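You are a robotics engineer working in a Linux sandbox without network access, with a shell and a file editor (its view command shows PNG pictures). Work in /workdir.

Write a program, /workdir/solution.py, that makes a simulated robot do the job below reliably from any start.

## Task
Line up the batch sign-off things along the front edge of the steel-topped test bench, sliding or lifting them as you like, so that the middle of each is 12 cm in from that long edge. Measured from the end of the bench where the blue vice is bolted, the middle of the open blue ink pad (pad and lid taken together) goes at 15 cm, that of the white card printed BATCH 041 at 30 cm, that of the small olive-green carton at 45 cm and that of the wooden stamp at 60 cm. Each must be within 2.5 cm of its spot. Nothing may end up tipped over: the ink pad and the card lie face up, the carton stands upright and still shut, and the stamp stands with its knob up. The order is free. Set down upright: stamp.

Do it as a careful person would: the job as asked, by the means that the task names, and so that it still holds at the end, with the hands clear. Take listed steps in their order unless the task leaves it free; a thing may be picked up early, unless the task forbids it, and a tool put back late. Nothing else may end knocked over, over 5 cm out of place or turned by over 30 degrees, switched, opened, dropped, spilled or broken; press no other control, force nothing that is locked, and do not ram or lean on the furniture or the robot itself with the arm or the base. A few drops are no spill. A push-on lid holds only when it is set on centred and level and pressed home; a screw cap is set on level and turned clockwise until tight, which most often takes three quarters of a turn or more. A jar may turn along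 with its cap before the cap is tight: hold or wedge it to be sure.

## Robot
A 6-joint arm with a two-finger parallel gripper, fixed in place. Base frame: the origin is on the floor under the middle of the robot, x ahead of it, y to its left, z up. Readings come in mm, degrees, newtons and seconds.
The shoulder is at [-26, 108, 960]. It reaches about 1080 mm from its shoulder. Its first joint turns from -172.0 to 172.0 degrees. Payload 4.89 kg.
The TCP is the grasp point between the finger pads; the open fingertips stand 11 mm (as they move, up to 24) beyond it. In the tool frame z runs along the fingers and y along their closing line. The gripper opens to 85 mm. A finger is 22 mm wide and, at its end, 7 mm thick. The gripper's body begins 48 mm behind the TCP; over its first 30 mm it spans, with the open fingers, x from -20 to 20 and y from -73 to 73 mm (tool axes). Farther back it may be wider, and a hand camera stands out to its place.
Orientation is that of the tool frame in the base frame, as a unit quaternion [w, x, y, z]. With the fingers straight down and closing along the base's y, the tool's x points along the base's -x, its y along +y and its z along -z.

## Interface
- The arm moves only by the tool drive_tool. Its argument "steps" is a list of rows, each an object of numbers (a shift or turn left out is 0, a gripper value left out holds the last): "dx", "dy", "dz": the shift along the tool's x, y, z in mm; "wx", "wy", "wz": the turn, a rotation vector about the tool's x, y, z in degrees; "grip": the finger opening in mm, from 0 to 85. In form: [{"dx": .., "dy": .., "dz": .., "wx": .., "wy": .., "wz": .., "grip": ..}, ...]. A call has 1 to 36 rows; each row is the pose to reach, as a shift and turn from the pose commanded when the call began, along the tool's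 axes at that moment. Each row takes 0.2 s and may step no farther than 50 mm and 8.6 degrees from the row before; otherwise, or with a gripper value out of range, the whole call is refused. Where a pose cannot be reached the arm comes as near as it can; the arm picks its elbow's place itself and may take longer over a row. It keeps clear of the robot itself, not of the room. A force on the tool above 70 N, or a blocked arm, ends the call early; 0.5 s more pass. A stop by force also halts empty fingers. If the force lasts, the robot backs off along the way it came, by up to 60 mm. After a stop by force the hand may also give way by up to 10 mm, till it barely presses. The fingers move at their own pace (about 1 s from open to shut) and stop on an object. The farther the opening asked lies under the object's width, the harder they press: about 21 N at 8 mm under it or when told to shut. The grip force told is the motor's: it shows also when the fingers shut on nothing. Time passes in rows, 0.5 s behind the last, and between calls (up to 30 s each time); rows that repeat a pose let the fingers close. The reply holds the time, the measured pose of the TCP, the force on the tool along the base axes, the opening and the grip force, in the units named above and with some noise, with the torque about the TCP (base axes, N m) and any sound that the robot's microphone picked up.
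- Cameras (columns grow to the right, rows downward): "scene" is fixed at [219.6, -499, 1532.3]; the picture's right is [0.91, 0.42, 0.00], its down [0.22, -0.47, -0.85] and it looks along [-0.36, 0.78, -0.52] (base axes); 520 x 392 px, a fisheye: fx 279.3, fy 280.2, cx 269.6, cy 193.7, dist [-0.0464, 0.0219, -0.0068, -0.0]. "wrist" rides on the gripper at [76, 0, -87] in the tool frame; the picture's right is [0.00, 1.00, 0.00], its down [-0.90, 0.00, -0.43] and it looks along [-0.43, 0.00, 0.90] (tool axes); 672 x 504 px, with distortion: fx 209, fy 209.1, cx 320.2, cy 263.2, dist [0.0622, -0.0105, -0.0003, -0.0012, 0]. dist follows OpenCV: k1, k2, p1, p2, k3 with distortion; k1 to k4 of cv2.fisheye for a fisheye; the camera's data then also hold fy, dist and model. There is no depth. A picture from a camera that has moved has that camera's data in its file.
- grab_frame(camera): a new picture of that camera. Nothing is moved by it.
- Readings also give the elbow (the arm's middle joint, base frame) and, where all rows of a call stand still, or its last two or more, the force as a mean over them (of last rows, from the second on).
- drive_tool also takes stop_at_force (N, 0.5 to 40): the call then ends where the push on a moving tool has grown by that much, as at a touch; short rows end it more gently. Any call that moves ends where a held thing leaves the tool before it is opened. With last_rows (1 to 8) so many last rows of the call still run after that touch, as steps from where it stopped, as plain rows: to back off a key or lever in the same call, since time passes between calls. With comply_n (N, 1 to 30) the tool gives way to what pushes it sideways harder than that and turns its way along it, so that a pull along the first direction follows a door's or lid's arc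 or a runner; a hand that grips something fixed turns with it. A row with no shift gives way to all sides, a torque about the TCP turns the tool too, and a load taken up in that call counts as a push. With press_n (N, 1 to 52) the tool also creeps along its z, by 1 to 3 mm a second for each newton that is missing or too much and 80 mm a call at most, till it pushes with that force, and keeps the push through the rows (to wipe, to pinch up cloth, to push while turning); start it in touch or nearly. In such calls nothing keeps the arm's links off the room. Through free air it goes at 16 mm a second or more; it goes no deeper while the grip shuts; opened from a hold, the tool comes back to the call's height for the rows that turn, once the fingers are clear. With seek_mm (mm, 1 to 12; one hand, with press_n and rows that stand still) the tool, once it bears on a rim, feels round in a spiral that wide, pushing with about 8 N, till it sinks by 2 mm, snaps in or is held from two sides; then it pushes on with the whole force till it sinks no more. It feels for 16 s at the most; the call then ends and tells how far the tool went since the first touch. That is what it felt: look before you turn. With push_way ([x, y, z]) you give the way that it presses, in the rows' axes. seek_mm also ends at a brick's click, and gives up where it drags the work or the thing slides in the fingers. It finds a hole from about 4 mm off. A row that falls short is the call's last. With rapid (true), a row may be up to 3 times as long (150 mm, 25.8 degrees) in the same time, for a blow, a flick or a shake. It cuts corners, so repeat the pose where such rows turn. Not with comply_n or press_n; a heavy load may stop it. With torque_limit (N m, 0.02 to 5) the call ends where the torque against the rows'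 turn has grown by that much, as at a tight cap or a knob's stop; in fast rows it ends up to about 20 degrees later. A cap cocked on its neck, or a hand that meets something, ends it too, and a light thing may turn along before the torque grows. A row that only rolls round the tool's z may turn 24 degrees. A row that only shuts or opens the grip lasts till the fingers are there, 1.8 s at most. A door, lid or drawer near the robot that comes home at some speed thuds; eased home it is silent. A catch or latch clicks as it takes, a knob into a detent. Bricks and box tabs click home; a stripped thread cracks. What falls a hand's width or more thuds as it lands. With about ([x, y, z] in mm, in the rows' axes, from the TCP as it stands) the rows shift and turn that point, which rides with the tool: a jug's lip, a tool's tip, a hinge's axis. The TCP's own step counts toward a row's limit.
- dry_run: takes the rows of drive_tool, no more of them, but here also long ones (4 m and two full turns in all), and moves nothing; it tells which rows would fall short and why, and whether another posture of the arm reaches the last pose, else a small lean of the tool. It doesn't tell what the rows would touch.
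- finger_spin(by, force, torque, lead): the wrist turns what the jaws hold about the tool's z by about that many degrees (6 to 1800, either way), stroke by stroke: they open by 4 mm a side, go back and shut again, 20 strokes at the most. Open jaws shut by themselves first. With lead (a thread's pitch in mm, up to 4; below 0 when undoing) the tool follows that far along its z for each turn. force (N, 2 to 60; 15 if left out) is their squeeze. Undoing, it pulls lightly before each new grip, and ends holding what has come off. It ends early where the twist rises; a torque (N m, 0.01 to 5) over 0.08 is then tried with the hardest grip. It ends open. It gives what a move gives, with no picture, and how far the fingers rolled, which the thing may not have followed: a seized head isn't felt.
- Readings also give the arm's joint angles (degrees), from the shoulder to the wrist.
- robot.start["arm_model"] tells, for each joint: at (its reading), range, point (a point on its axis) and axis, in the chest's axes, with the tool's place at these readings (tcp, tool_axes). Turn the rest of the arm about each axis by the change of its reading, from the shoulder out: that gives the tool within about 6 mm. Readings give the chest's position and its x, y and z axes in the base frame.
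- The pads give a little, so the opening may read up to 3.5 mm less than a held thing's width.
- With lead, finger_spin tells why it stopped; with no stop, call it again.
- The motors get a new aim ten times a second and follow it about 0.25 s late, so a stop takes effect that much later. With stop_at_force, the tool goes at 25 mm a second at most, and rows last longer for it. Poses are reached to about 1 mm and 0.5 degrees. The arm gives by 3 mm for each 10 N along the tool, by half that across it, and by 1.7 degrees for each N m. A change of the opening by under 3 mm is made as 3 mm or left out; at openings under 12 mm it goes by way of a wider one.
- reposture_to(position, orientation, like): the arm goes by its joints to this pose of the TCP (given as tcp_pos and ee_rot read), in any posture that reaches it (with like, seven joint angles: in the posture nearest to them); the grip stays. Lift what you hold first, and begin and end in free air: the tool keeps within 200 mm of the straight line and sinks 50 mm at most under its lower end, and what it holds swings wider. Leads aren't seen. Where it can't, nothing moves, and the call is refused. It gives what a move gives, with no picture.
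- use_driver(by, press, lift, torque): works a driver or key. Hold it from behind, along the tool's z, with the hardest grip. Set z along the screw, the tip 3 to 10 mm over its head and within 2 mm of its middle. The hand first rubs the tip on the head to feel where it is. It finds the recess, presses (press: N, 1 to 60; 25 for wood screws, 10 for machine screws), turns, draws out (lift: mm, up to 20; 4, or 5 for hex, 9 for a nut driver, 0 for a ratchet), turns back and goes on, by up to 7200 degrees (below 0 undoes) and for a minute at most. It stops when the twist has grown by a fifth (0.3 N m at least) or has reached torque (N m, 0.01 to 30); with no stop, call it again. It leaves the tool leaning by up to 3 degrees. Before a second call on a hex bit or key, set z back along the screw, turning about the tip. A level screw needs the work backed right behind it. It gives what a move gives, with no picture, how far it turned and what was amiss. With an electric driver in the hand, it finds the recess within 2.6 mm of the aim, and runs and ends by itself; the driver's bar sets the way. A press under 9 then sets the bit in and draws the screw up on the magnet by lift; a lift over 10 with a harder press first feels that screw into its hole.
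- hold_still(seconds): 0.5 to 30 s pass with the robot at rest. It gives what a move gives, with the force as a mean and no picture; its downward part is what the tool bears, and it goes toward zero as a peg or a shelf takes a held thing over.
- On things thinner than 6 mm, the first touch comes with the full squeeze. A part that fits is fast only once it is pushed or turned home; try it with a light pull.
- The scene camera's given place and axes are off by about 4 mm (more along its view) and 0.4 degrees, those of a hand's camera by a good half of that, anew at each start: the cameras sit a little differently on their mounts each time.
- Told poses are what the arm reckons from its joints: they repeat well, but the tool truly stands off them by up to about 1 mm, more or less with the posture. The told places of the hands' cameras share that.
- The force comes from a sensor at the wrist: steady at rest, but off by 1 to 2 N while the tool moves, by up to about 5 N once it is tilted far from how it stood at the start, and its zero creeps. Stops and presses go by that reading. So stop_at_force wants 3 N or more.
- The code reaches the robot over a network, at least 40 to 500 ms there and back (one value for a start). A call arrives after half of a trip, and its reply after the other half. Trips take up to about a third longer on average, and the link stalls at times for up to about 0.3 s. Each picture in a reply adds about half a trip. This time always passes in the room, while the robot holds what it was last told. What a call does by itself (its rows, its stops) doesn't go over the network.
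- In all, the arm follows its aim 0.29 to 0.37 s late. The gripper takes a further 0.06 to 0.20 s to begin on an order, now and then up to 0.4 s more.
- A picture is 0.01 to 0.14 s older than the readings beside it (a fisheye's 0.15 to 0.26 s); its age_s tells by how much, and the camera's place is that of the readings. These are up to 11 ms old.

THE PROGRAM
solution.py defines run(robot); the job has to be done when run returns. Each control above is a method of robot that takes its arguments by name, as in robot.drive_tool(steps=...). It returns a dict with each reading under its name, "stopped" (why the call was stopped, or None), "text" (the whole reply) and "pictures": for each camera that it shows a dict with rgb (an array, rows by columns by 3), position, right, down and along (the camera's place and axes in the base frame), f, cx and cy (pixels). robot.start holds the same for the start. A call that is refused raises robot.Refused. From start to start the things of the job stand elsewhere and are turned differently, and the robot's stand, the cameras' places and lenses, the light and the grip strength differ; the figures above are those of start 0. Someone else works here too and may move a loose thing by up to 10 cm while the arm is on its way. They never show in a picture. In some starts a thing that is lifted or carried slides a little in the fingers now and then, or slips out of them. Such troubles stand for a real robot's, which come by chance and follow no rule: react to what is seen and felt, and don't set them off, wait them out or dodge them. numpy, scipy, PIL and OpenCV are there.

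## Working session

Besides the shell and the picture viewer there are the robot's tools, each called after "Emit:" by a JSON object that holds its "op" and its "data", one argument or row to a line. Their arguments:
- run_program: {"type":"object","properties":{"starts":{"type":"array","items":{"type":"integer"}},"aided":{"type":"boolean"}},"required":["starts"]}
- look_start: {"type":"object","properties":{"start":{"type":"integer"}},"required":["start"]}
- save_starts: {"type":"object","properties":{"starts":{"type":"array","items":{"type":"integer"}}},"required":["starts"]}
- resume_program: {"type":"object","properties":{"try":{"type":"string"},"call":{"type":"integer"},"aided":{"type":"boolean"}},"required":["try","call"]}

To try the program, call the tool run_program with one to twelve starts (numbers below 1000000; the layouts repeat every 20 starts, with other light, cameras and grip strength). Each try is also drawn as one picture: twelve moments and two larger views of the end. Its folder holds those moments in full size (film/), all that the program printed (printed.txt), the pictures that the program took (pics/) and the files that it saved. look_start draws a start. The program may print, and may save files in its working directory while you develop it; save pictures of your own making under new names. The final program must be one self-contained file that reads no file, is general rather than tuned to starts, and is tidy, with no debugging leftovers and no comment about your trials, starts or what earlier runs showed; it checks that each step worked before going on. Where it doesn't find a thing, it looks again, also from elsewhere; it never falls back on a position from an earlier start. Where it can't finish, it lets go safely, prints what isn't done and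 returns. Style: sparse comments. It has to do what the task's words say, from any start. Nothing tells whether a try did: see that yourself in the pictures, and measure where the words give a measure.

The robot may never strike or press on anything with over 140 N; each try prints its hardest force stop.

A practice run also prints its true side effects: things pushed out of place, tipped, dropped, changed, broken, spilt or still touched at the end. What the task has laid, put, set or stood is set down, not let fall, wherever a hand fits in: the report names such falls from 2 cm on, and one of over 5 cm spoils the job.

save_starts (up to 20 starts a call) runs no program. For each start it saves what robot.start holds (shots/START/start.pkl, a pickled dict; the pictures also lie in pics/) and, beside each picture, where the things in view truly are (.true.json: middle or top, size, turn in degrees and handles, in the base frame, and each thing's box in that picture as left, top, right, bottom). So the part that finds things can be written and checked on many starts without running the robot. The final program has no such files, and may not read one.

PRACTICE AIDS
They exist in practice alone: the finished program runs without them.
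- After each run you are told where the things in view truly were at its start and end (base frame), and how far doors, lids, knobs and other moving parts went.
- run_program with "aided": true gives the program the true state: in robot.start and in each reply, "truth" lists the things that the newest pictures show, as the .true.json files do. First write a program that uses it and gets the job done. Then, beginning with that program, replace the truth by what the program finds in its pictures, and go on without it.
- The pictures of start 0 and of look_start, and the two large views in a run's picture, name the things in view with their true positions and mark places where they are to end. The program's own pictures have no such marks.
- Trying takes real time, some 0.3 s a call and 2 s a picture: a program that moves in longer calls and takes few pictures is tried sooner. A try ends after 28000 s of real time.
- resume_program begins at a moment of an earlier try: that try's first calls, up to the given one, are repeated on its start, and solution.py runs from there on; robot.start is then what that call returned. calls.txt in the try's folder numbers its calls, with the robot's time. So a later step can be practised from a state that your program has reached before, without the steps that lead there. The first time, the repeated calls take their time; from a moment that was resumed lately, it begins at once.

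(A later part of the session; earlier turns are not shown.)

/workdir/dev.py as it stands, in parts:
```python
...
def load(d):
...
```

View /workdir/view/a.png

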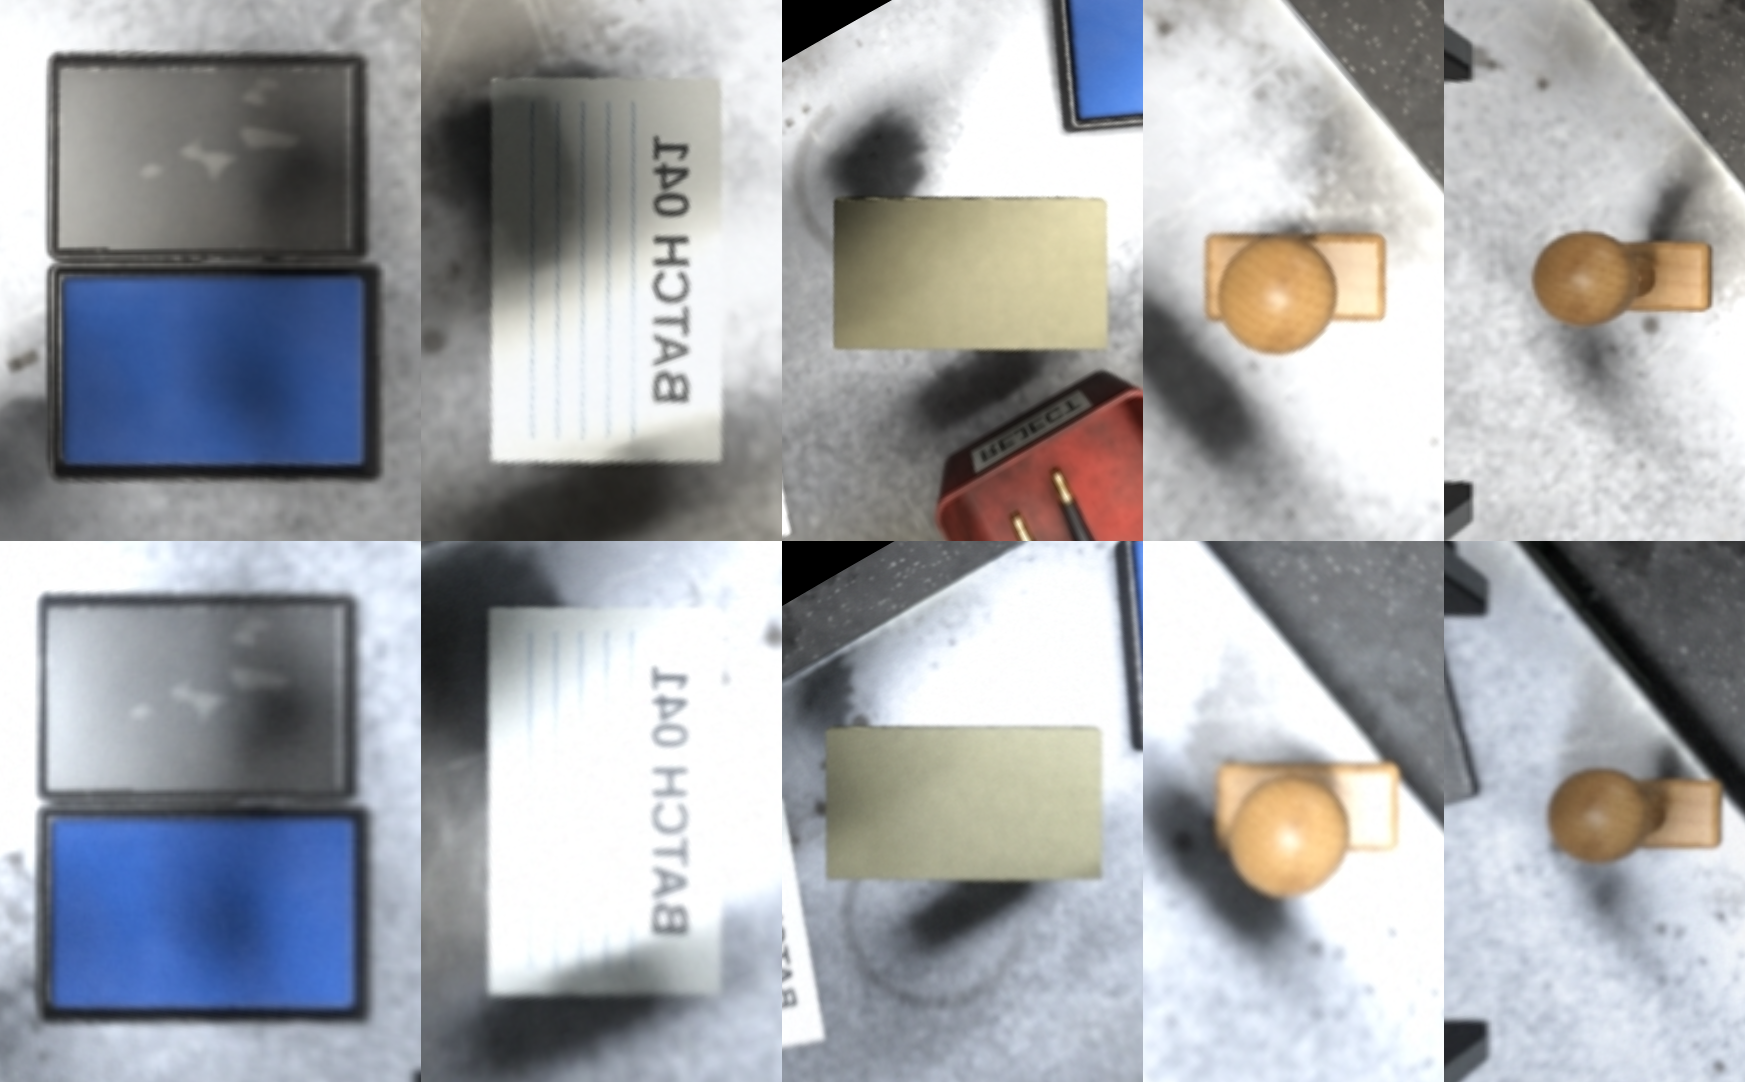

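```bash
cd /workdir; mkdir -p src; cat > src/a_head.py <<'EOF'
"""Line up the ink pad, batch card, carton and stamp along the front edge of the test bench.

Bench frame: u runs along the front edge from the vice end, v inward, z up from the top (mm).
A pose is (u, v, heading in degrees); a thing's x axis is the hand's heading when it is held.
"""
from dataclasses import dataclass, field

import cv2
import numpy as np
from scipy import fft, ndimage, optimize, sparse
from scipy.sparse.csgraph import dijkstra
from scipy.spatial.transform import Rotation


class Trouble(Exception):
    """The job cannot be carried on."""


def unit(deg):
    return np.array([np.cos(np.radians(deg)), np.sin(np.radians(deg))])


def wrap(deg, period=360):
    return (deg + period / 2) % period - period / 2


def ramp(x, lo, hi):
    return np.clip((x - lo) / (hi - lo), 0, 1)


def posed(points, pose):
    """Plane points of a body at one pose (n, 2) or at many (..., n, 2)."""
    pose = np.asarray(pose, float)[..., None, :]
    c, s = np.cos(np.radians(pose[..., 2])), np.sin(np.radians(pose[..., 2]))
    x, y = points[:, 0], points[:, 1]
    return np.stack([pose[..., 0] + c * x - s * y, pose[..., 1] + s * x + c * y], -1)


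def patch(hx, hy, x=0, y=0, step=4):
    """Points that fill a rectangle of these half sizes."""
    xs, ys = (np.linspace(-h, h, int(2 * h / step) + 2) for h in (hx, hy))
    return np.stack(np.meshgrid(xs + x, ys + y), -1).reshape(-1, 2)


def outline(hx, hy, x=0, y=0, step=3):
    """Points round a rectangle, each with the direction of its normal."""
    xs, ys = (np.linspace(-h, h, int(2 * h / step) + 2) for h in (hx, hy))
    return np.array([(x + a, y + s * hy, 90) for a in xs for s in (-1, 1)]
                    + [(x + s * hx, y + b, 0) for b in ys for s in (-1, 1)])


def circle(radius):
    return np.array([(*radius * unit(a), a) for a in range(0, 360, 9)])


EOF
cat > src/b_things.py <<'EOF'
@dataclass(eq=False)
class Thing:
    name: str
    spot: tuple       # where its middle belongs
    half: tuple       # half sizes of its footprint
    height: float
    looks: list       # (feature, height, weight, points) as seen from above
    period: int       # its looks repeat after this turn
    sure: float       # least score of a sighting
    pose: np.ndarray = field(default=None, init=False)


def job_things():
    lid_rim = outline(53, 34, 0, -36)
    pad = Thing('ink pad', (150, 120), (55, 72), 16, period=360, sure=0.55, looks=[
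        ('blue', 13, 0.45, patch(46, 27, 0, 35.5)), ('blue', 13, 0.3, outline(48, 29, 0, 35.5)),
        ('blue', 13, -0.4, outline(52.5, 33.5, 0, 35.5)), ('rim', 7, 0.25, lid_rim[lid_rim[:, 1] < -8])])
    card = Thing('batch card', (300, 120), (38, 63.5), 2, period=360, sure=0.42, looks=[
        ('edge', 2, 0.6, outline(38, 63.5)), ('print', 2, 0.4, patch(3, 42, 23)),
        ('print', 2, -0.4, patch(18, 54, -11, step=6)), ('tinted', 2, -0.4, patch(34, 60, step=8))])
    carton = Thing('carton', (450, 120), (45, 25), 84, period=180, sure=0.6, looks=[
        ('buff', 84, 0.4, patch(42, 22)), ('edge', 84, 0.6, outline(45, 25)),
        ('wood', 84, -0.4, patch(42, 22))])
    stamp = Thing('stamp', (600, 120), (31, 16), 78, period=180, sure=0.5, looks=[
        ('wood', 61, 0.25, np.r_[circle(13), circle(8)]), ('edge', 61, 0.25, circle(16)),
        ('wood', 24, 0.25, patch(28, 12)), ('edge', 24, 0.25, outline(30.5, 15)),
        ('tinted', 24, -0.25, outline(40, 25))])
    return pad, card, carton, stamp


EOF
cat > src/c_vision.py <<'EOF'
# The open hand in the wrist picture, in units of the focal length from the picture's centre.
HAND_IN_PICTURE = np.array([(-1.8, 1.1), (-1.15, 0.45), (-0.75, 0.33), (-0.52, 0.12), (-0.30, 0.12),
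                            (-0.30, 0.64), (0.30, 0.64), (0.30, 0.12), (0.52, 0.12), (0.75, 0.33),
                            (1.15, 0.45), (1.8, 1.1), (1.8, 2), (-1.8, 2)])
PIXEL = 1.5


@dataclass
class Frame:
    """An upright frame: its origin and the heading of its first axis in the base frame."""
    origin: np.ndarray
    heading: float

    @property
    def axes(self):
        return Rotation.from_euler('z', self.heading, degrees=True).as_matrix()

    def to_base(self, p):
        return np.asarray(p, float) @ self.axes.T + self.origin

    def from_base(self, p):
        return (np.asarray(p, float) - self.origin) @ self.axes


class View:
    """A wrist picture that can be redrawn as a top view of any level plane."""

    def __init__(self, picture, shift=0):
        self.position = np.asarray(picture['position'], float) + shift
        self.axes = np.array([picture['right'], picture['down'], picture['along']], float)
        self.focal = np.array([picture['f'], picture.get('fy', picture['f'])], float)
        self.centre = np.array([picture['cx'], picture['cy']], float)
        self.dist = np.r_[picture.get('dist', []), np.zeros(5)][:5]
        self.rgb = cv2.GaussianBlur(np.asarray(picture['rgb'], np.float32), (0, 0), 0.6)
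        self.clear = np.ones(self.rgb.shape[:2], np.uint8)
        cv2.fillPoly(self.clear, [np.int32(HAND_IN_PICTURE * self.focal + self.centre)], 0)

    def top_view(self, frame, us, vs, z=0):
        """Colours at the grid us by vs (rows follow v), and where they are seen."""
        u, v = np.meshgrid(us, vs)
        q = (frame.to_base(np.stack([u, v, np.full(u.shape, z)], -1)) - self.position) @ self.axes.T
        depth = np.maximum(q[..., 2], 1)
        x, y = q[..., 0] / depth, q[..., 1] / depth
        r2 = np.minimum(x * x + y * y, 4.5)
        k1, k2, p1, p2, k3 = self.dist
        gain = 1 + r2 * (k1 + r2 * (k2 + r2 * k3))
        bent = np.stack([x * gain + 2 * p1 * x * y + p2 * (r2 + 2 * x * x),
                         y * gain + 2 * p2 * x * y + p1 * (r2 + 2 * y * y)], -1)
        at = np.clip(bent * self.focal + self.centre, -9, 9999).astype(np.float32)
        seen = (cv2.remap(self.clear, at, None, cv2.INTER_NEAREST) > 0) & (r2 < 4.5)
        return cv2.remap(self.rgb, at, None, cv2.INTER_LINEAR, borderMode=cv2.BORDER_REPLICATE), seen


def gradient(image, sigma):
    smooth = cv2.GaussianBlur(image, (0, 0), sigma)
    return (cv2.Sobel(smooth, cv2.CV_32F, 1, 0) + 1j * cv2.Sobel(smooth, cv2.CV_32F, 0, 1)) / 8


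def find_rim(view, frame, normals, keep=None):
    """The strongest straight border of a bright top in the frame's plane, among these inward normals.

    Returns the normal's heading, the line's offset along it and the line's length, or None.
    """
    step = 3
    eye = frame.from_base(view.position)
    us, vs = (c + np.arange(-600, 600, step) for c in eye[:2])
    rgb, seen = view.top_view(frame, us, vs)
    grey = rgb.mean(-1)
    slope = gradient(np.log(grey + 20), 1.2)
    rows, cols = np.nonzero(ndimage.binary_erosion(seen, iterations=4) & (np.abs(slope) > 0.04))
    points = np.stack([us[cols], vs[rows]], -1)
    facing = np.degrees(np.angle(slope[rows, cols]))
    weight = np.abs(slope[rows, cols]) * grey[rows, cols]
    if keep is not None:
        weight = weight * keep(points)
    best, line = 0, None
    for normal in normals:
        near = np.abs(wrap(facing - normal)) < 15
        offset = points[near] @ unit(normal)
        votes, bins = np.histogram(offset, np.arange(-2000, 2000, step), weights=weight[near])
        votes = ndimage.gaussian_filter1d(votes, 1)
        if votes.max() > best:
            best, line = votes.max(), (normal, bins[votes.argmax()] + step / 2)
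    if line is None:
        return None
    normal, offset = line
    for _ in range(3):
        on = (np.abs(points @ unit(normal) - offset) < 7) & (np.abs(wrap(facing - normal)) < 25) & (weight > 0)
        if on.sum() < 30:
            return None
        middle = np.average(points[on], 0, weight[on] ** 2)
        across = np.linalg.eigh(np.cov(points[on].T, aweights=weight[on] ** 2))[1][:, 0]
        normal += wrap(np.degrees(np.arctan2(across[1], across[0])) - normal, 180)
        offset = middle @ unit(normal)
    return normal, offset, 6 * len(np.unique(points[on] @ unit(normal + 90) // 6))


def steel_colour(view, bench):
    u = bench.from_base(view.position)[0]
    rgb, seen = view.top_view(bench, np.arange(max(u - 350, 10), u + 350, 5), np.arange(10, 280, 5))
    rgb = rgb[seen]
    if len(rgb) < 100:
        return None
    rgb = rgb[rgb.max(1) <= np.percentile(rgb.max(1), 70)]
    grey = rgb.mean(1)
    rgb = rgb[grey >= np.median(grey)]
    return np.median(rgb / rgb[:, 1:2], 0) * np.median(rgb[:, 1])


def features(rgb, seen, steel):
    """Feature maps of a top view; colours are taken relative to the bare steel."""
    log = np.log((rgb + 4) / (steel + 4)).astype(np.float32)
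    light = log.mean(-1)
    coloured = ramp(rgb.min(-1), 235, 205) * ramp(light, -2.0, -1.5)
    red, blue = (cv2.GaussianBlur((log[..., i] - log[..., 1]) * coloured, (0, 0), 0.7) for i in (0, 2))
    slopes = [gradient(light, 0.7), gradient(blue, 0.7), gradient(red, 0.7)]
    power = sum(np.abs(s) ** 2 for s in slopes)
    hollow = cv2.morphologyEx(light, cv2.MORPH_BLACKHAT, np.ones((7, 7), np.uint8))
    paper = ramp(light + hollow, -0.9, -0.4)
    maps = {
        'blue': ramp(blue - red, 0.15, 0.5),
        'buff': ramp(-blue, 0.1, 0.19) * ramp(red, -0.1, -0.04),
        'wood': ramp(red - blue, 0.3, 0.45) * ramp(red, 0.03, 0.1) * ramp(red, 0.6, 0.45),
        'tinted': ramp(np.hypot(red, blue), 0.14, 0.24),
        'rim': ramp(hollow, 0.05, 0.35),
        'print': ramp(cv2.GaussianBlur(np.minimum(hollow, 0.4) * paper, (0, 0), 1.5), 0.04, 0.13),
        'edge': sum(s ** 2 for s in slopes) / (power + 0.025 ** 2),
    }
    return {name: m * seen for name, m in maps.items()} | {'seen': seen.astype(np.float32)}


def term_weights(feature, weight, points, heading):
    each = np.full(len(points), weight / len(points))
    return each * np.exp(-2j * np.radians(points[:, 2] + heading)) if feature == 'edge' else each


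def rough_matches(thing, maps, us, vs, allowed, count=3):
    """The best poses on a coarse grid, by correlating the thing's looks with the maps."""
    step = 2 * PIXEL
    size = allowed[::2, ::2].shape
    shape = [fft.next_fast_len(n + 32) for n in size]
    spectra = {(f, z): fft.fft2(ndimage.gaussian_filter(maps[z][f], 1.2)[::2, ::2].astype(np.complex64), shape)
               for f, z, _, _ in thing.looks}
    best, turn = np.full(size, -1.0), np.zeros(size)
    for heading in range(0, thing.period, 5):
        kernels = {key: np.zeros(shape, np.complex64) for key in spectra}
        for f, z, weight, points in thing.looks:
            col, row = -np.rint(posed(points, (0, 0, heading)) / step).astype(int).T
            np.add.at(kernels[f, z], (row, col), term_weights(f, weight, points, heading))
        score = fft.ifft2(sum(spectra[k] * fft.fft2(kernels[k]) for k in spectra)).real[:size[0], :size[1]]
        turn[score > best] = heading
        best = np.maximum(best, score)
    peaks = np.argwhere((best == ndimage.maximum_filter(best, 7)) & allowed[::2, ::2] & (best > thing.sure / 2))
    peaks = sorted(peaks, key=lambda p: -best[tuple(p)])[:count]
    return [np.array([us[2 * c], vs[2 * r], turn[r, c]]) for r, c in peaks]


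def match(thing, view, bench, steel, window):
    """The thing's best pose with its middle in the window (u0, u1, v0, v1): (score, pose)."""
    margin = np.hypot(*thing.half) + 12
    us = np.arange(window[0] - margin, window[1] + margin, PIXEL)
    vs = np.arange(window[2] - margin, window[3] + margin, PIXEL)
    maps = {z: features(*view.top_view(bench, us, vs, z), steel) for z in {term[1] for term in thing.looks}}
    allowed = np.outer((vs >= window[2]) & (vs <= window[3]), (us >= window[0]) & (us <= window[1]))

    def sample(feature, z, points, pose):
        col, row = ((posed(points, pose) - (us[0], vs[0])) / PIXEL).T
        return ndimage.map_coordinates(maps[z][feature], [row, col], order=1)

    def score(pose):
        return sum((sample(f, z, points, pose) @ term_weights(f, weight, points, pose[2])).real
                   for f, z, weight, points in thing.looks)

    found = [(0.0, None)]
    for start in rough_matches(thing, maps, us, vs, allowed):
        simplex = start + np.r_[np.zeros((1, 3)), 2.5 * np.eye(3)]
        fit = optimize.minimize(lambda p: -score(p), start, method='Nelder-Mead',
                                options={'initial_simplex': simplex, 'xatol': 0.1, 'fatol': 1e-3})
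        if min(sample('seen', z, points, fit.x).mean() for _, z, _, points in thing.looks) > 0.8:
            found.append((-fit.fun, fit.x))
    return max(found, key=lambda f: f[0])


EOF
cat > build.sh <<'EOF'
#!/bin/bash
cd /workdir; cat src/[a-z]_*.py > built.py
EOF
chmod +x build.sh; ./build.sh
cat > t_match.py <<'EOF'
import sys, time
from dev import *
from built import *
from multiprocessing import Pool
cv2.setNumThreads(1)
def job(d):
    o,L=load(d); bench=Frame(o,-45); out=[]
    things=dict(zip(['pad','card','carton','stamp'],job_things()))
    views=[View(l[1]) for l in L]
    st=np.median([s/s[1] for s in (steel_colour(v,bench) for v in views[1:7]) if s is not None],0)
    for i,(tag,pic,tr) in enumerate(L):
        if i==0: continue
        v=views[i]; eye=bench.from_base(v.position); s=steel_colour(v,bench)
        steel=st*s[1]
        for k,t in things.items():
            if k not in sys.argv[2].split(','): continue
            t0=time.time()
            w=(max(eye[0]-350,0),eye[0]+350,0,330)
            sc,p=match(t,v,bench,steel,w)
            e=None if p is None else np.r_[p[:2]-tr[k][:2],wrap(p[2]-tr[k][2],t.period)]
            out.append((d,i,tag,k,sc,e,tr[k][:2]-eye[:2],eye[2],time.time()-t0,p))
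    return out
if __name__=='__main__':
    R=sum(Pool(2).map(job,sorted(glob.glob(sys.argv[1]))),[])
    pickle.dump(R,open('match.pkl','wb'))
    for k in sys.argv[2].split(','):
        r=[x for x in R if x[3]==k]
        good=[x for x in r if x[5] is not None and np.hypot(*x[5][:2])<12 and abs(x[5][2])<10]
        bad=[x for x in r if x[5] is not None and not any(x is g for g in good)]
        print(k,'n',len(r),'good',len(good),'time %.2f'%np.mean([x[8] for x in r]),'good pct',np.percentile([x[4] for x in good],[0,5,25,50,90]).round(2))
        for x in sorted(bad,key=lambda x:-x[4])[:5]: print('   bad',x[0][9:],x[1],round(x[4],2),x[5].round(),x[6].round())
        for i in range(1,15):
            g=[x for x in good if x[1]==i]
            if g:
                E=np.array([x[5] for x in g]); print('   view',i,len(g),'score min %.2f med %.2f'%(min(x[4] for x in g),np.median([x[4] for x in g])),'bias',E.mean(0).round(1),'sd',E.std(0).round(1),'max',np.abs(E).max(0).round(1))
EOF
time python3 t_match.py 'runs/005_*' pad,card,carton,stamp
```

```text
pad n 168 good 71 time 0.23 good pct [0.71 0.81 0.86 0.91 0.97]
   bad start18 7 0.75 [-61. -31. 180.] [-144.  121.]
   bad start18 6 0.73 [-61. -31. 180.] [-187.  137.]
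   bad start2 6 0.73 [-60. -27. 180.] [-201.  105.]
   bad start2 3 0.72 [-61. -28. 180.] [318.  -5.]
   bad start17 3 0.71 [-66. -29. 180.] [321.  -4.]
   view 3 1 score min 0.85 med 0.85 bias [-5.6  2.1  0.3] sd [0. 0. 0.] max [5.6 2.1 0.3]
   view 4 12 score min 0.83 med 0.86 bias [ 0.  -0.7  0. ] sd [2.7 1.3 0.3] max [4.4 3.  0.6]
   view 5 12 score min 0.83 med 0.93 bias [ 0.2 -0.7 -0.2] sd [2.  1.4 0.2] max [4.8 3.  0.5]
   view 6 7 score min 0.77 med 0.84 bias [ 1.4 -1.7 -0.6] sd [1.7 1.6 0.3] max [3.1 4.  0.9]
   view 7 6 score min 0.71 med 0.84 bias [ 0.4 -1.4 -0.3] sd [1.6 1.  0.2] max [2.3 2.9 0.6]
   view 9 12 score min 0.89 med 0.95 bias [ 0.1 -0.6 -0.2] sd [1.9 1.3 0.3] max [4.3 2.9 0.6]
   view 10 12 score min 0.87 med 0.95 bias [ 0.1 -0.4 -0.1] sd [1.5 1.6 0.4] max [2.8 3.2 0.8]
   view 11 9 score min 0.90 med 0.93 bias [-0.4 -0.9  0. ] sd [2.7 1.4 0.2] max [4.5 2.8 0.6]
card n 168 good 92 time 0.20 good pct [0.38 0.46 0.61 0.74 0.93]
   bad start11 1 0.57 [370.  18.   5.] [-27. 233.]
   bad start9 7 0.53 [ 358.  -37. -171.] [-476.  106.]
   bad start18 4 0.53 [374. -42.   4.] [-201.  187.]
   bad start17 12 0.53 [  42.   15. -178.] [-52. -32.]
   bad start0 6 0.53 [ 349.  -38. -174.] [-531.  162.]
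   view 1 9 score min 0.42 med 0.65 bias [ 0.1 -1.3  0. ] sd [1.9 2.2 0.2] max [4.1 6.1 0.4]
   view 2 12 score min 0.38 med 0.58 bias [ 0.3 -0.9  0.1] sd [2.7 1.2 0.3] max [5.2 2.7 0.9]
   view 3 12 score min 0.57 med 0.70 bias [ 0.2 -1.  -0. ] sd [1.9 1.5 0.2] max [4.  4.2 0.3]
   view 4 8 score min 0.83 med 0.90 bias [-0.3 -1.1 -0. ] sd [1.7 1.1 0.1] max [3.4 3.2 0.2]
   view 5 5 score min 0.46 med 0.56 bias [-1.1 -0.9  0.2] sd [2.2 1.9 0.2] max [4.1 2.8 0.4]
   view 7 1 score min 0.72 med 0.72 bias [ 2.2 -2.2  0.1] sd [0. 0. 0.] max [2.2 2.2 0.1]
   view 9 4 score min 0.49 med 0.64 bias [-0.3 -0.1  0.2] sd [4.1 1.5 0.1] max [5.1 2.2 0.4]
   view 10 1 score min 0.59 med 0.59 bias [-2.1  0.6 -0.2] sd [0. 0. 0.] max [2.1 0.6 0.2]
   view 11 12 score min 0.86 med 0.93 bias [-0.  -0.8 -0. ] sd [2.  1.3 0.3] max [3.5 3.  0.8]
   view 12 4 score min 0.79 med 0.86 bias [-0.4 -0.7 -0.1] sd [2.  1.7 0.1] max [2.5 2.7 0.2]
   view 13 12 score min 0.67 med 0.77 bias [ 0.2 -0.6 -0.2] sd [1.8 1.3 0.3] max [4.  3.4 0.7]
   view 14 12 score min 0.49 med 0.63 bias [-0.2 -0.3 -0.2] sd [2.  1.3 0.5] max [5.5 2.3 1.7]
carton n 168 good 79 time 0.13 good pct [0.65 0.77 0.84 0.87 0.9 ]
   bad start2 2 0.72 [-75. -31. -14.] [349. 134.]
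   bad start17 2 0.7 [-72. -31. -14.] [365. 132.]
   bad start18 2 0.68 [-73. -25. -18.] [358. 104.]
   bad start0 2 0.68 [-59. -24. -16.] [352. 108.]
   bad start7 2 0.68 [-73. -27. -22.] [381.  87.]
   view 1 3 score min 0.81 med 0.83 bias [ 2.4 -0.8  0.6] sd [2.2 3.6 0.3] max [5.  5.9 1. ]
   view 2 1 score min 0.89 med 0.89 bias [-1.6 -0.8 -0. ] sd [0. 0. 0.] max [1.6 0.8 0. ]
   view 3 11 score min 0.85 med 0.89 bias [ 0.9 -0.1 -0.3] sd [2.9 1.6 0.6] max [4.7 2.8 1.1]
   view 4 12 score min 0.72 med 0.84 bias [ 0.8 -1.3  0.4] sd [2.  2.3 1. ] max [4.9 5.4 3.5]
   view 5 11 score min 0.69 med 0.89 bias [ 0.6 -0.9  0.1] sd [3.1 2.1 0.4] max [5.1 4.7 0.8]
   view 9 10 score min 0.65 med 0.87 bias [ 0.8 -0.2 -0. ] sd [2.9 2.7 0.6] max [5.5 5.  1. ]
   view 11 12 score min 0.83 med 0.86 bias [ 0.5 -0.4 -0.4] sd [1.9 1.4 0.3] max [4.6 2.4 1. ]
   view 12 12 score min 0.78 med 0.84 bias [ 0.1 -0.4  0. ] sd [2.5 1.3 0.4] max [6.6 2.6 1. ]
   view 13 7 score min 0.74 med 0.88 bias [ 1.3  0.7 -0. ] sd [4.  1.9 0.7] max [6.7 3.7 1.6]
stamp n 168 good 40 time 0.17 good pct [0.53 0.67 0.8  0.82 0.84]
   bad start4 5 0.75 [ 3. -2. 26.] [116. -28.]
   bad start12 5 0.74 [ 8. -3. 25.] [145. -58.]
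   bad start18 5 0.72 [-1.  2. 44.] [ 94. -13.]
   bad start9 5 0.71 [ 1. -1. 42.] [92. -4.]
   bad start18 9 0.71 [-0.  3. 26.] [148. -56.]
   view 4 1 score min 0.61 med 0.61 bias [-2.9  1.1  0.9] sd [0. 0. 0.] max [2.9 1.1 0.9]
   view 5 3 score min 0.76 med 0.76 bias [ 1.6 -0.6  6.5] sd [2.  0.4 2. ] max [4.4 1.2 8.9]
   view 6 11 score min 0.67 med 0.83 bias [ 0.6 -0.6  0.4] sd [2.4 1.5 2. ] max [4.1 2.9 4.2]
   view 7 12 score min 0.69 med 0.81 bias [ 0.5 -1.1 -0.1] sd [1.9 1.4 0.5] max [3.7 4.2 1.5]
   view 8 12 score min 0.82 med 0.84 bias [-0.2  1.2  0.2] sd [1.4 1.5 1.2] max [2.7 4.4 3.1]
   view 9 1 score min 0.53 med 0.53 bias [-2.7 -1.6  4.9] sd [0. 0. 0.] max [2.7 1.6 4.9]
real	1m3.022s
user	1m50.373s
sys	0m4.520s
```

```bash
cd /workdir; cat > t_cal.py <<'EOF'
from dev import *
from built import *
R=pickle.load(open('match.pkl','rb'))
ims=[]
for d in sorted(glob.glob('runs/005_*')):
    o,L=load(d)
    V=[View(l[1]) for l in L[1:7]]; v=V[0]
    g=np.max([x.rgb.mean(-1) for x in V],0)
    r0,r1=(v.centre[1]+v.focal[1]*np.array([0.2,0.4])).astype(int)
    sl=gradient(np.log(g+10),1.0).real[r0:r1].mean(0)
    cols=np.arange(len(sl)); 
    # inner faces
    off=np.arange(0.30,0.42,0.002)*v.focal[0]
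    sh=np.arange(-10,10,.1)
    sc=[ (np.maximum(np.interp(v.centre[0]+s-off,cols,sl),0)*np.maximum(-np.interp(v.centre[0]+s+off,cols,sl),0)).sum() for s in sh]
    s=sh[np.argmax(sc)]
    e=[x for x in R if x[0]==d and x[1]==10 and x[3]=='pad'][0][5]
    e2=[x for x in R if x[0]==d and x[1]==12 and x[3]=='carton'][0][5]
    e3=[x for x in R if x[0]==d and x[1]==8 and x[3]=='stamp'][0][5]
    print(d[9:],'shift px %.1f mm %.1f'%(s,s/209*110),'pad y err %.1f x err %.1f'%(e[:2]@unit(205),e[:2]@unit(115)),'carton y %.1f'%(e2[:2]@unit(120)),'stamp y %.1f'%(e3[:2]@unit(220)))
    ims.append(g[270:420,190:450])
cv2.imwrite('view/a.png',np.vstack([np.hstack(ims[:6]),np.hstack(ims[6:])]))
EOF
python3 t_cal.py
```

```text
start0 shift px -3.5 mm -1.8 pad y err -1.7 x err 1.5 carton y -1.6 stamp y -2.8
start11 shift px -2.6 mm -1.4 pad y err -1.6 x err -2.1 carton y -0.8 stamp y -1.5
start12 shift px -2.8 mm -1.5 pad y err -0.8 x err 0.6 carton y -1.1 stamp y -1.2
start14 shift px 2.0 mm 1.1 pad y err 1.6 x err -0.7 carton y 1.2 stamp y 1.2
start15 shift px 0.6 mm 0.3 pad y err 1.0 x err -1.6 carton y -1.0 stamp y 0.1
start17 shift px -1.5 mm -0.8 pad y err 0.2 x err -0.6 carton y -1.3 stamp y -0.2
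start18 shift px 0.7 mm 0.4 pad y err 1.4 x err 0.0 carton y 0.8 stamp y 0.4
start2 shift px -4.2 mm -2.2 pad y err -3.9 x err 1.8 carton y -4.2 stamp y -3.2
start4 shift px 2.1 mm 1.1 pad y err 2.0 x err -1.3 carton y 1.1 stamp y 0.3
start6 shift px 3.5 mm 1.8 pad y err 3.0 x err -0.5 carton y 3.5 stamp y 1.9
start7 shift px -3.4 mm -1.8 pad y err -1.4 x err -1.4 carton y -1.5 stamp y -3.5
start9 shift px 0.6 mm 0.3 pad y err 0.6 x err -0.5 carton y -0.0 stamp y 1.0[ WARN:0@1.404] global loadsave.cpp:1063 imwrite_ Unsupported depth image for selected encoder is fallbacked to CV_8U.
```

View /workdir/view/a.png

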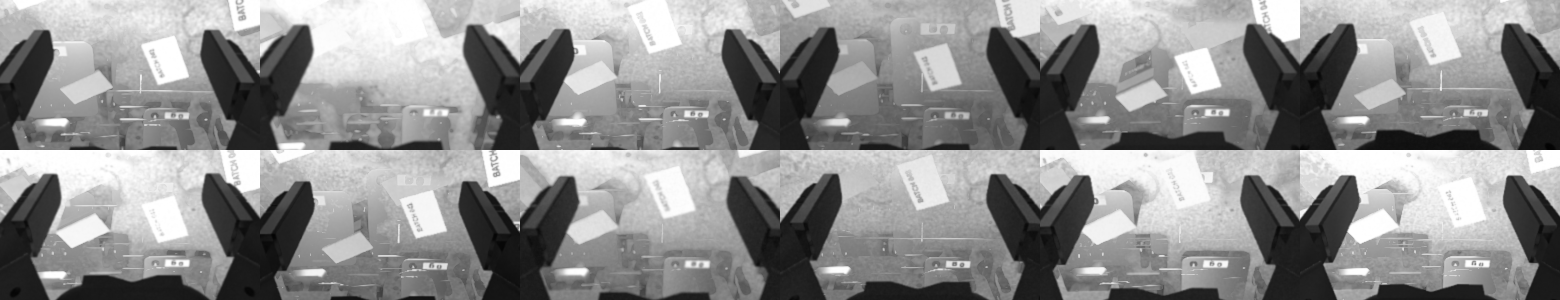

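```bash
cd /workdir; cat > src/b_things.py <<'EOF'
@dataclass(frozen=True)
class Hold:
    """A way to take a thing: the hand's turn and place in the thing's frame, and its openings."""
    turn: float
    height: float
    opening: float
    closed: float
    side: float = 0

    def hand(self, poses):
        poses = np.asarray(poses, float)
        at = posed(np.array([[0, self.side]]), poses)[..., 0, :]
        return np.concatenate([at, poses[..., 2:] + self.turn], -1)


@dataclass(eq=False)
class Thing:
    name: str
    spot: tuple       # where its middle belongs
    square: float     # the heading it should have there
    half: tuple       # half sizes of its footprint
    height: float
    width: float      # between the fingers; 0 for a thing that is slid
    holds: list
    looks: list       # (feature, height, weight, points) as seen from above
    period: int       # its looks repeat after this turn
    sure: float       # least score of a sighting
    slant: float      # most slant (a tangent) at which a sighting counts
    pose: np.ndarray = field(default=None, init=False)
    seen: bool = field(default=False, init=False)

    def off_spot(self):
        return np.hypot(*(self.pose[:2] - self.spot))


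def job_things():
    # The pad is held across its tin, with one finger down inside the open lid.
    lid_rim = outline(53, 34, 0, -36)
    pad = Thing(
        'ink pad', (150, 120), 90, (55, 72), 16, 74, [Hold(a, 17.5, 85, 63, side=35) for a in (0, 180)],
        [('blue', 13, 0.45, patch(46, 27, 0, 35.5)), ('blue', 13, 0.3, outline(48, 29, 0, 35.5)),
         ('blue', 13, -0.4, outline(52.5, 33.5, 0, 35.5)), ('rim', 7, 0.25, lid_rim[lid_rim[:, 1] < -8])],
        period=360, sure=0.65, slant=1.2)
    card = Thing(
        'batch card', (300, 120), 0, (38, 63.5), 2, 0,
        [Hold(a, 2 + fingertip(gap), gap, gap) for a, gap in
         ((0, 56), (180, 56), (0, 24), (180, 24), (90, 24), (270, 24))],
        [('edge', 2, 0.6, outline(38, 63.5)), ('print', 2, 0.4, patch(3, 42, 23)),
         ('print', 2, -0.4, patch(18, 54, -11, step=6)), ('tinted', 2, -0.4, patch(34, 60, step=8)),
         ('rim', 2, -0.3, outline(38, 63.5))],
        period=360, sure=0.48, slant=1.3)
    carton = Thing(
        'carton', (450, 120), 0, (45, 25), 84, 50, [Hold(a, 58, 70, 42) for a in (0, 180)],
        [('buff', 84, 0.4, patch(42, 22)), ('edge', 84, 0.6, outline(45, 25)), ('wood', 84, -0.4, patch(42, 22))],
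        period=180, sure=0.72, slant=0.9)
    stamp = Thing(
        'stamp', (600, 120), 0, (31, 18), 78, 32,
        [Hold(a, 64, 56, 22) for a in (0, 180, 90, 270, 45, 135, 225, 315)],
        [('wood', 61, 0.25, np.r_[circle(13), circle(8)]), ('edge', 61, 0.25, circle(16)),
         ('wood', 24, 0.25, patch(28, 12)), ('edge', 24, 0.25, outline(30.5, 15)),
         ('tinted', 24, -0.25, outline(40, 25))],
        period=180, sure=0.62, slant=0.7)
    return [pad, card, carton, stamp]


EOF
python3 - <<'EOF'
import re
s=open('/workdir/src/a_head.py').read()
s+='''def fingertip(opening):
    """How far the fingertips stand beyond the TCP: they swing on 57 mm links."""
    return np.sqrt(57.15 ** 2 - (opening / 2 - 4.9) ** 2) - 31.6


'''
s=s.replace("from dataclasses import dataclass, field\n","from dataclasses import dataclass, field\nfrom itertools import combinations, product\n")
open('/workdir/src/a_head.py','w').write(s)
s=open('/workdir/src/c_vision.py').read()
s=s.replace('''    def __init__(self, picture, shift=0):
        self.position = np.asarray(picture['position'], float) + shift
        self.axes = np.array([picture['right'], picture['down'], picture['along']], float)
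''','''    def __init__(self, picture):
        self.position = np.array(picture['position'], float)
        self.axes = np.array([picture['right'], picture['down'], picture['along']], float)
''')
s=s.replace('''def steel_colour(''','''def sideways_error(views, tcp):
    """How far to its right the camera draws things, from the symmetry of the open fingers."""
    view = views[-1]
    grey = np.max([v.rgb.mean(-1) for v in views], 0)
    top, bottom = (view.centre[1] + view.focal[1] * np.array([0.2, 0.4])).astype(int)
    slope = gradient(np.log(grey + 10), 1).real[top:bottom].mean(0)
    right, _, depth = view.axes @ (tcp - view.position)
    shifts, reach = np.arange(-0.05, 0.05, 0.0005)[:, None], np.arange(0.3, 0.42, 0.002)
    faces = [np.interp(view.centre[0] + view.focal[0] * (right / depth + shifts + side * reach),
                       np.arange(len(slope)), np.maximum(-side * slope, 0)) for side in (-1, 1)]
    return 1.2 * depth * shifts[(faces[0] * faces[1]).sum(1).argmax(), 0]


def shows_vice(view, bench):
    """Whether a large blue thing stands at this end, with the top ending beside it."""
    us, vs = np.arange(-110, 300, 5), np.arange(20, 520, 5)
    rgb, seen = view.top_view(bench, us, vs)
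    steel = steel_colour(view, bench)
    beyond = seen & np.outer(vs < 200, us < -10)
    if steel is None or beyond.sum() < 50 or np.median(rgb[beyond].mean(1)) > 0.7 * steel.mean():
        return False
    log = np.log((cv2.blur(rgb, (3, 3)) + 4) / (steel + 4))
    return 25 * (seen & (log[..., 2] - log[..., 0] > 0.22) & np.outer(vs > 200, us > 0)).sum() > 2500


def steel_colour(''')
s=s.replace('''    def score(pose):
        return sum((sample(f, z, points, pose) @ term_weights(f, weight, points, pose[2])).real
                   for f, z, weight, points in thing.looks)

''','''    def terms(pose):
        return np.array([(sample(f, z, points, pose) @ term_weights(f, weight, points, pose[2])).real
                         for f, z, weight, points in thing.looks])

    weights = np.array([term[2] for term in thing.looks])
''')
s=s.replace("lambda p: -score(p)","lambda p: -terms(p).sum()")
s=s.replace('''        if min(sample('seen', z, points, fit.x).mean() for _, z, _, points in thing.looks) > 0.8:
''','''        shown = min(sample('seen', z, points, fit.x).mean() for _, z, _, points in thing.looks)
        if shown > 0.75 and (terms(fit.x) / weights)[weights > 0].min() > 0.3:
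''')
open('/workdir/src/c_vision.py','w').write(s)
EOF
cat > src/d_arm.py <<'EOF'
FINGERS_DOWN = Rotation.from_matrix(np.diag([-1.0, 1, -1]))
WIDE = 85


class Arm:
    """Moves the hand through poses (u, v, z, heading, roll, pitch) in a chosen upright frame."""

    def __init__(self, robot):
        self.robot = robot
        self.state = robot.start
        self.frame = Frame(np.zeros(3), 0)
        model = robot.start['arm_model']
        points, axes = np.array(model['point']), np.array(model['axis'])
        self.pivot = np.array(robot.start['chest position']) + points[0]
        self.offset = abs((points[6] - points[0]) @ axes[1])
        self.links = sum(np.linalg.norm(np.cross(points[b] - points[a], axes[1])) for a, b in ((1, 3), (3, 4)))
        self.wrist = np.linalg.norm(np.cross(points[5] - points[4], axes[1]))
        self.tool = np.linalg.norm(np.cross(np.array(model['tcp']) - points[5], axes[5]))

    def polar(self, uv):
        """Distance and heading from the arm's first axis."""
        d = np.asarray(uv)[..., :2] - self.frame.from_base(self.pivot)[:2]
        heading = np.degrees(np.arctan2(d[..., 1], d[..., 0]))
        return np.hypot(d[..., 0], d[..., 1]), wrap(heading + self.frame.heading) - self.frame.heading

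    def reach(self, z, lean=0):
        """The farthest distance at this height, with the fingers leaning outward by so much."""
        out, up = self.tool * unit(90 - lean)
        rise = self.frame.origin[2] + z + up - self.pivot[2]
        return np.hypot(np.sqrt((self.links - 9) ** 2 - rise ** 2) + self.wrist + out, self.offset)

    def can_turn_to(self, hand):
        return np.abs(hand[..., 2] - self.polar(hand)[1] + 10) < 155

    def orientation(self):
        w, x, y, z = self.state['ee_rot']
        return Rotation.from_quat([x, y, z, w])

    def pose(self):
        at = self.frame.from_base(self.state['tcp_pos'])
        turn = self.orientation() * FINGERS_DOWN.inv()
        _, _, z, w = turn.as_quat()
        yaw = 2 * np.degrees(np.arctan2(z, w))
        tilt = (Rotation.from_euler('z', -yaw, degrees=True) * turn).as_rotvec(degrees=True)
        middle = self.polar(at)[1] - 10
        return np.r_[at, middle + wrap(yaw - self.frame.heading - middle), tilt[:2]]

    def row(self, pose):
        back = self.orientation().inv()
        turn = (Rotation.from_euler('z', pose[3] + self.frame.heading, degrees=True)
                * Rotation.from_rotvec([*pose[4:], 0], degrees=True) * FINGERS_DOWN)
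        shift = back.apply(self.frame.to_base(pose[:3]) - self.state['tcp_pos'])
        return dict(zip(('dx', 'dy', 'dz', 'wx', 'wy', 'wz'),
                        map(float, np.r_[shift, (back * turn).as_rotvec(degrees=True)])))

    def drive(self, rows, **options):
        self.state = self.robot.drive_tool(steps=rows, **options)
        return not self.state['stopped']

    def follow(self, poses, step=36, turn=7, **options):
        """Go through the poses by at most this step and turn a row; False if stopped or short."""
        path = np.array([self.pose()] + [np.r_[p, np.zeros(6 - len(p))] for p in poses])
        legs = np.diff(path, axis=0)
        times = np.r_[0, np.cumsum(np.maximum(np.linalg.norm(legs[:, :3], axis=1) / step,
                                              np.linalg.norm(legs[:, 3:], axis=1) / turn) + 1e-6)]
        count = int(np.ceil(times[-1])) + 2
        pace = np.minimum(np.minimum(np.arange(1, count + 1), np.arange(count, 0, -1)) / 3, 1)
        stations = np.cumsum(pace) / pace.sum() * times[-1]
        path = np.stack([np.interp(stations, times, column) for column in path.T], -1)
        path = np.r_[path, path[-1:]]
        for part in np.array_split(path, int(np.ceil(len(path) / min(36, 165 // turn)))):
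            if not self.drive([self.row(p) for p in part], **options):
                return False
        miss = self.pose() - path[-1]
        return np.linalg.norm(miss[:3]) < 6 and np.linalg.norm(miss[3:]) < 4

    def at_height(self, z):
        pose = self.pose()
        pose[2] = z
        return pose

    def within_reach(self, pose, lean=0):
        """The pose, drawn in toward the arm as far as needed."""
        pose = np.array(pose, float)
        distance, heading = self.polar(pose)
        pose[:2] -= max(0, distance - self.reach(pose[2], lean)) * unit(heading)
        return pose

    def grip(self, opening):
        if abs(self.state['grip_width'] - opening) > 2:
            self.drive([{'grip': float(opening)}])

    def holding(self, width):
        return abs(self.state['grip_width'] - width + 1) < 5 and self.state['gripper_force'] > 5

    def picture(self):
        return self.robot.grab_frame(camera='wrist')['pictures']['wrist']


EOF
cat > src/e_plan.py <<'EOF'
STRIP = 296           # depth of the bench's working strip; its equipment stands behind
LIFT = 12             # things are carried low, so that a slip does no harm
MAP_US, MAP_VS = np.arange(-300, 1500, 2), np.arange(-300, 700, 2)


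def distance_map(things):
    """Signed distance to the nearest of these things' footprints."""
    result = np.full((len(MAP_US), len(MAP_VS)), 200, np.float32)
    for thing in things:
        du, dv = (MAP_US - thing.pose[0])[:, None], MAP_VS - thing.pose[1]
        c, s = unit(thing.pose[2])
        x, y = np.abs(c * du + s * dv) - thing.half[0], np.abs(c * dv - s * du) - thing.half[1]
        result = np.minimum(result, np.hypot(x.clip(0), y.clip(0)) + np.maximum(x, y).clip(None, 0))
    return result.astype(np.float32)


def least(values, points, places, headings):
    """The map's least value under the points of a body; places and headings broadcast."""
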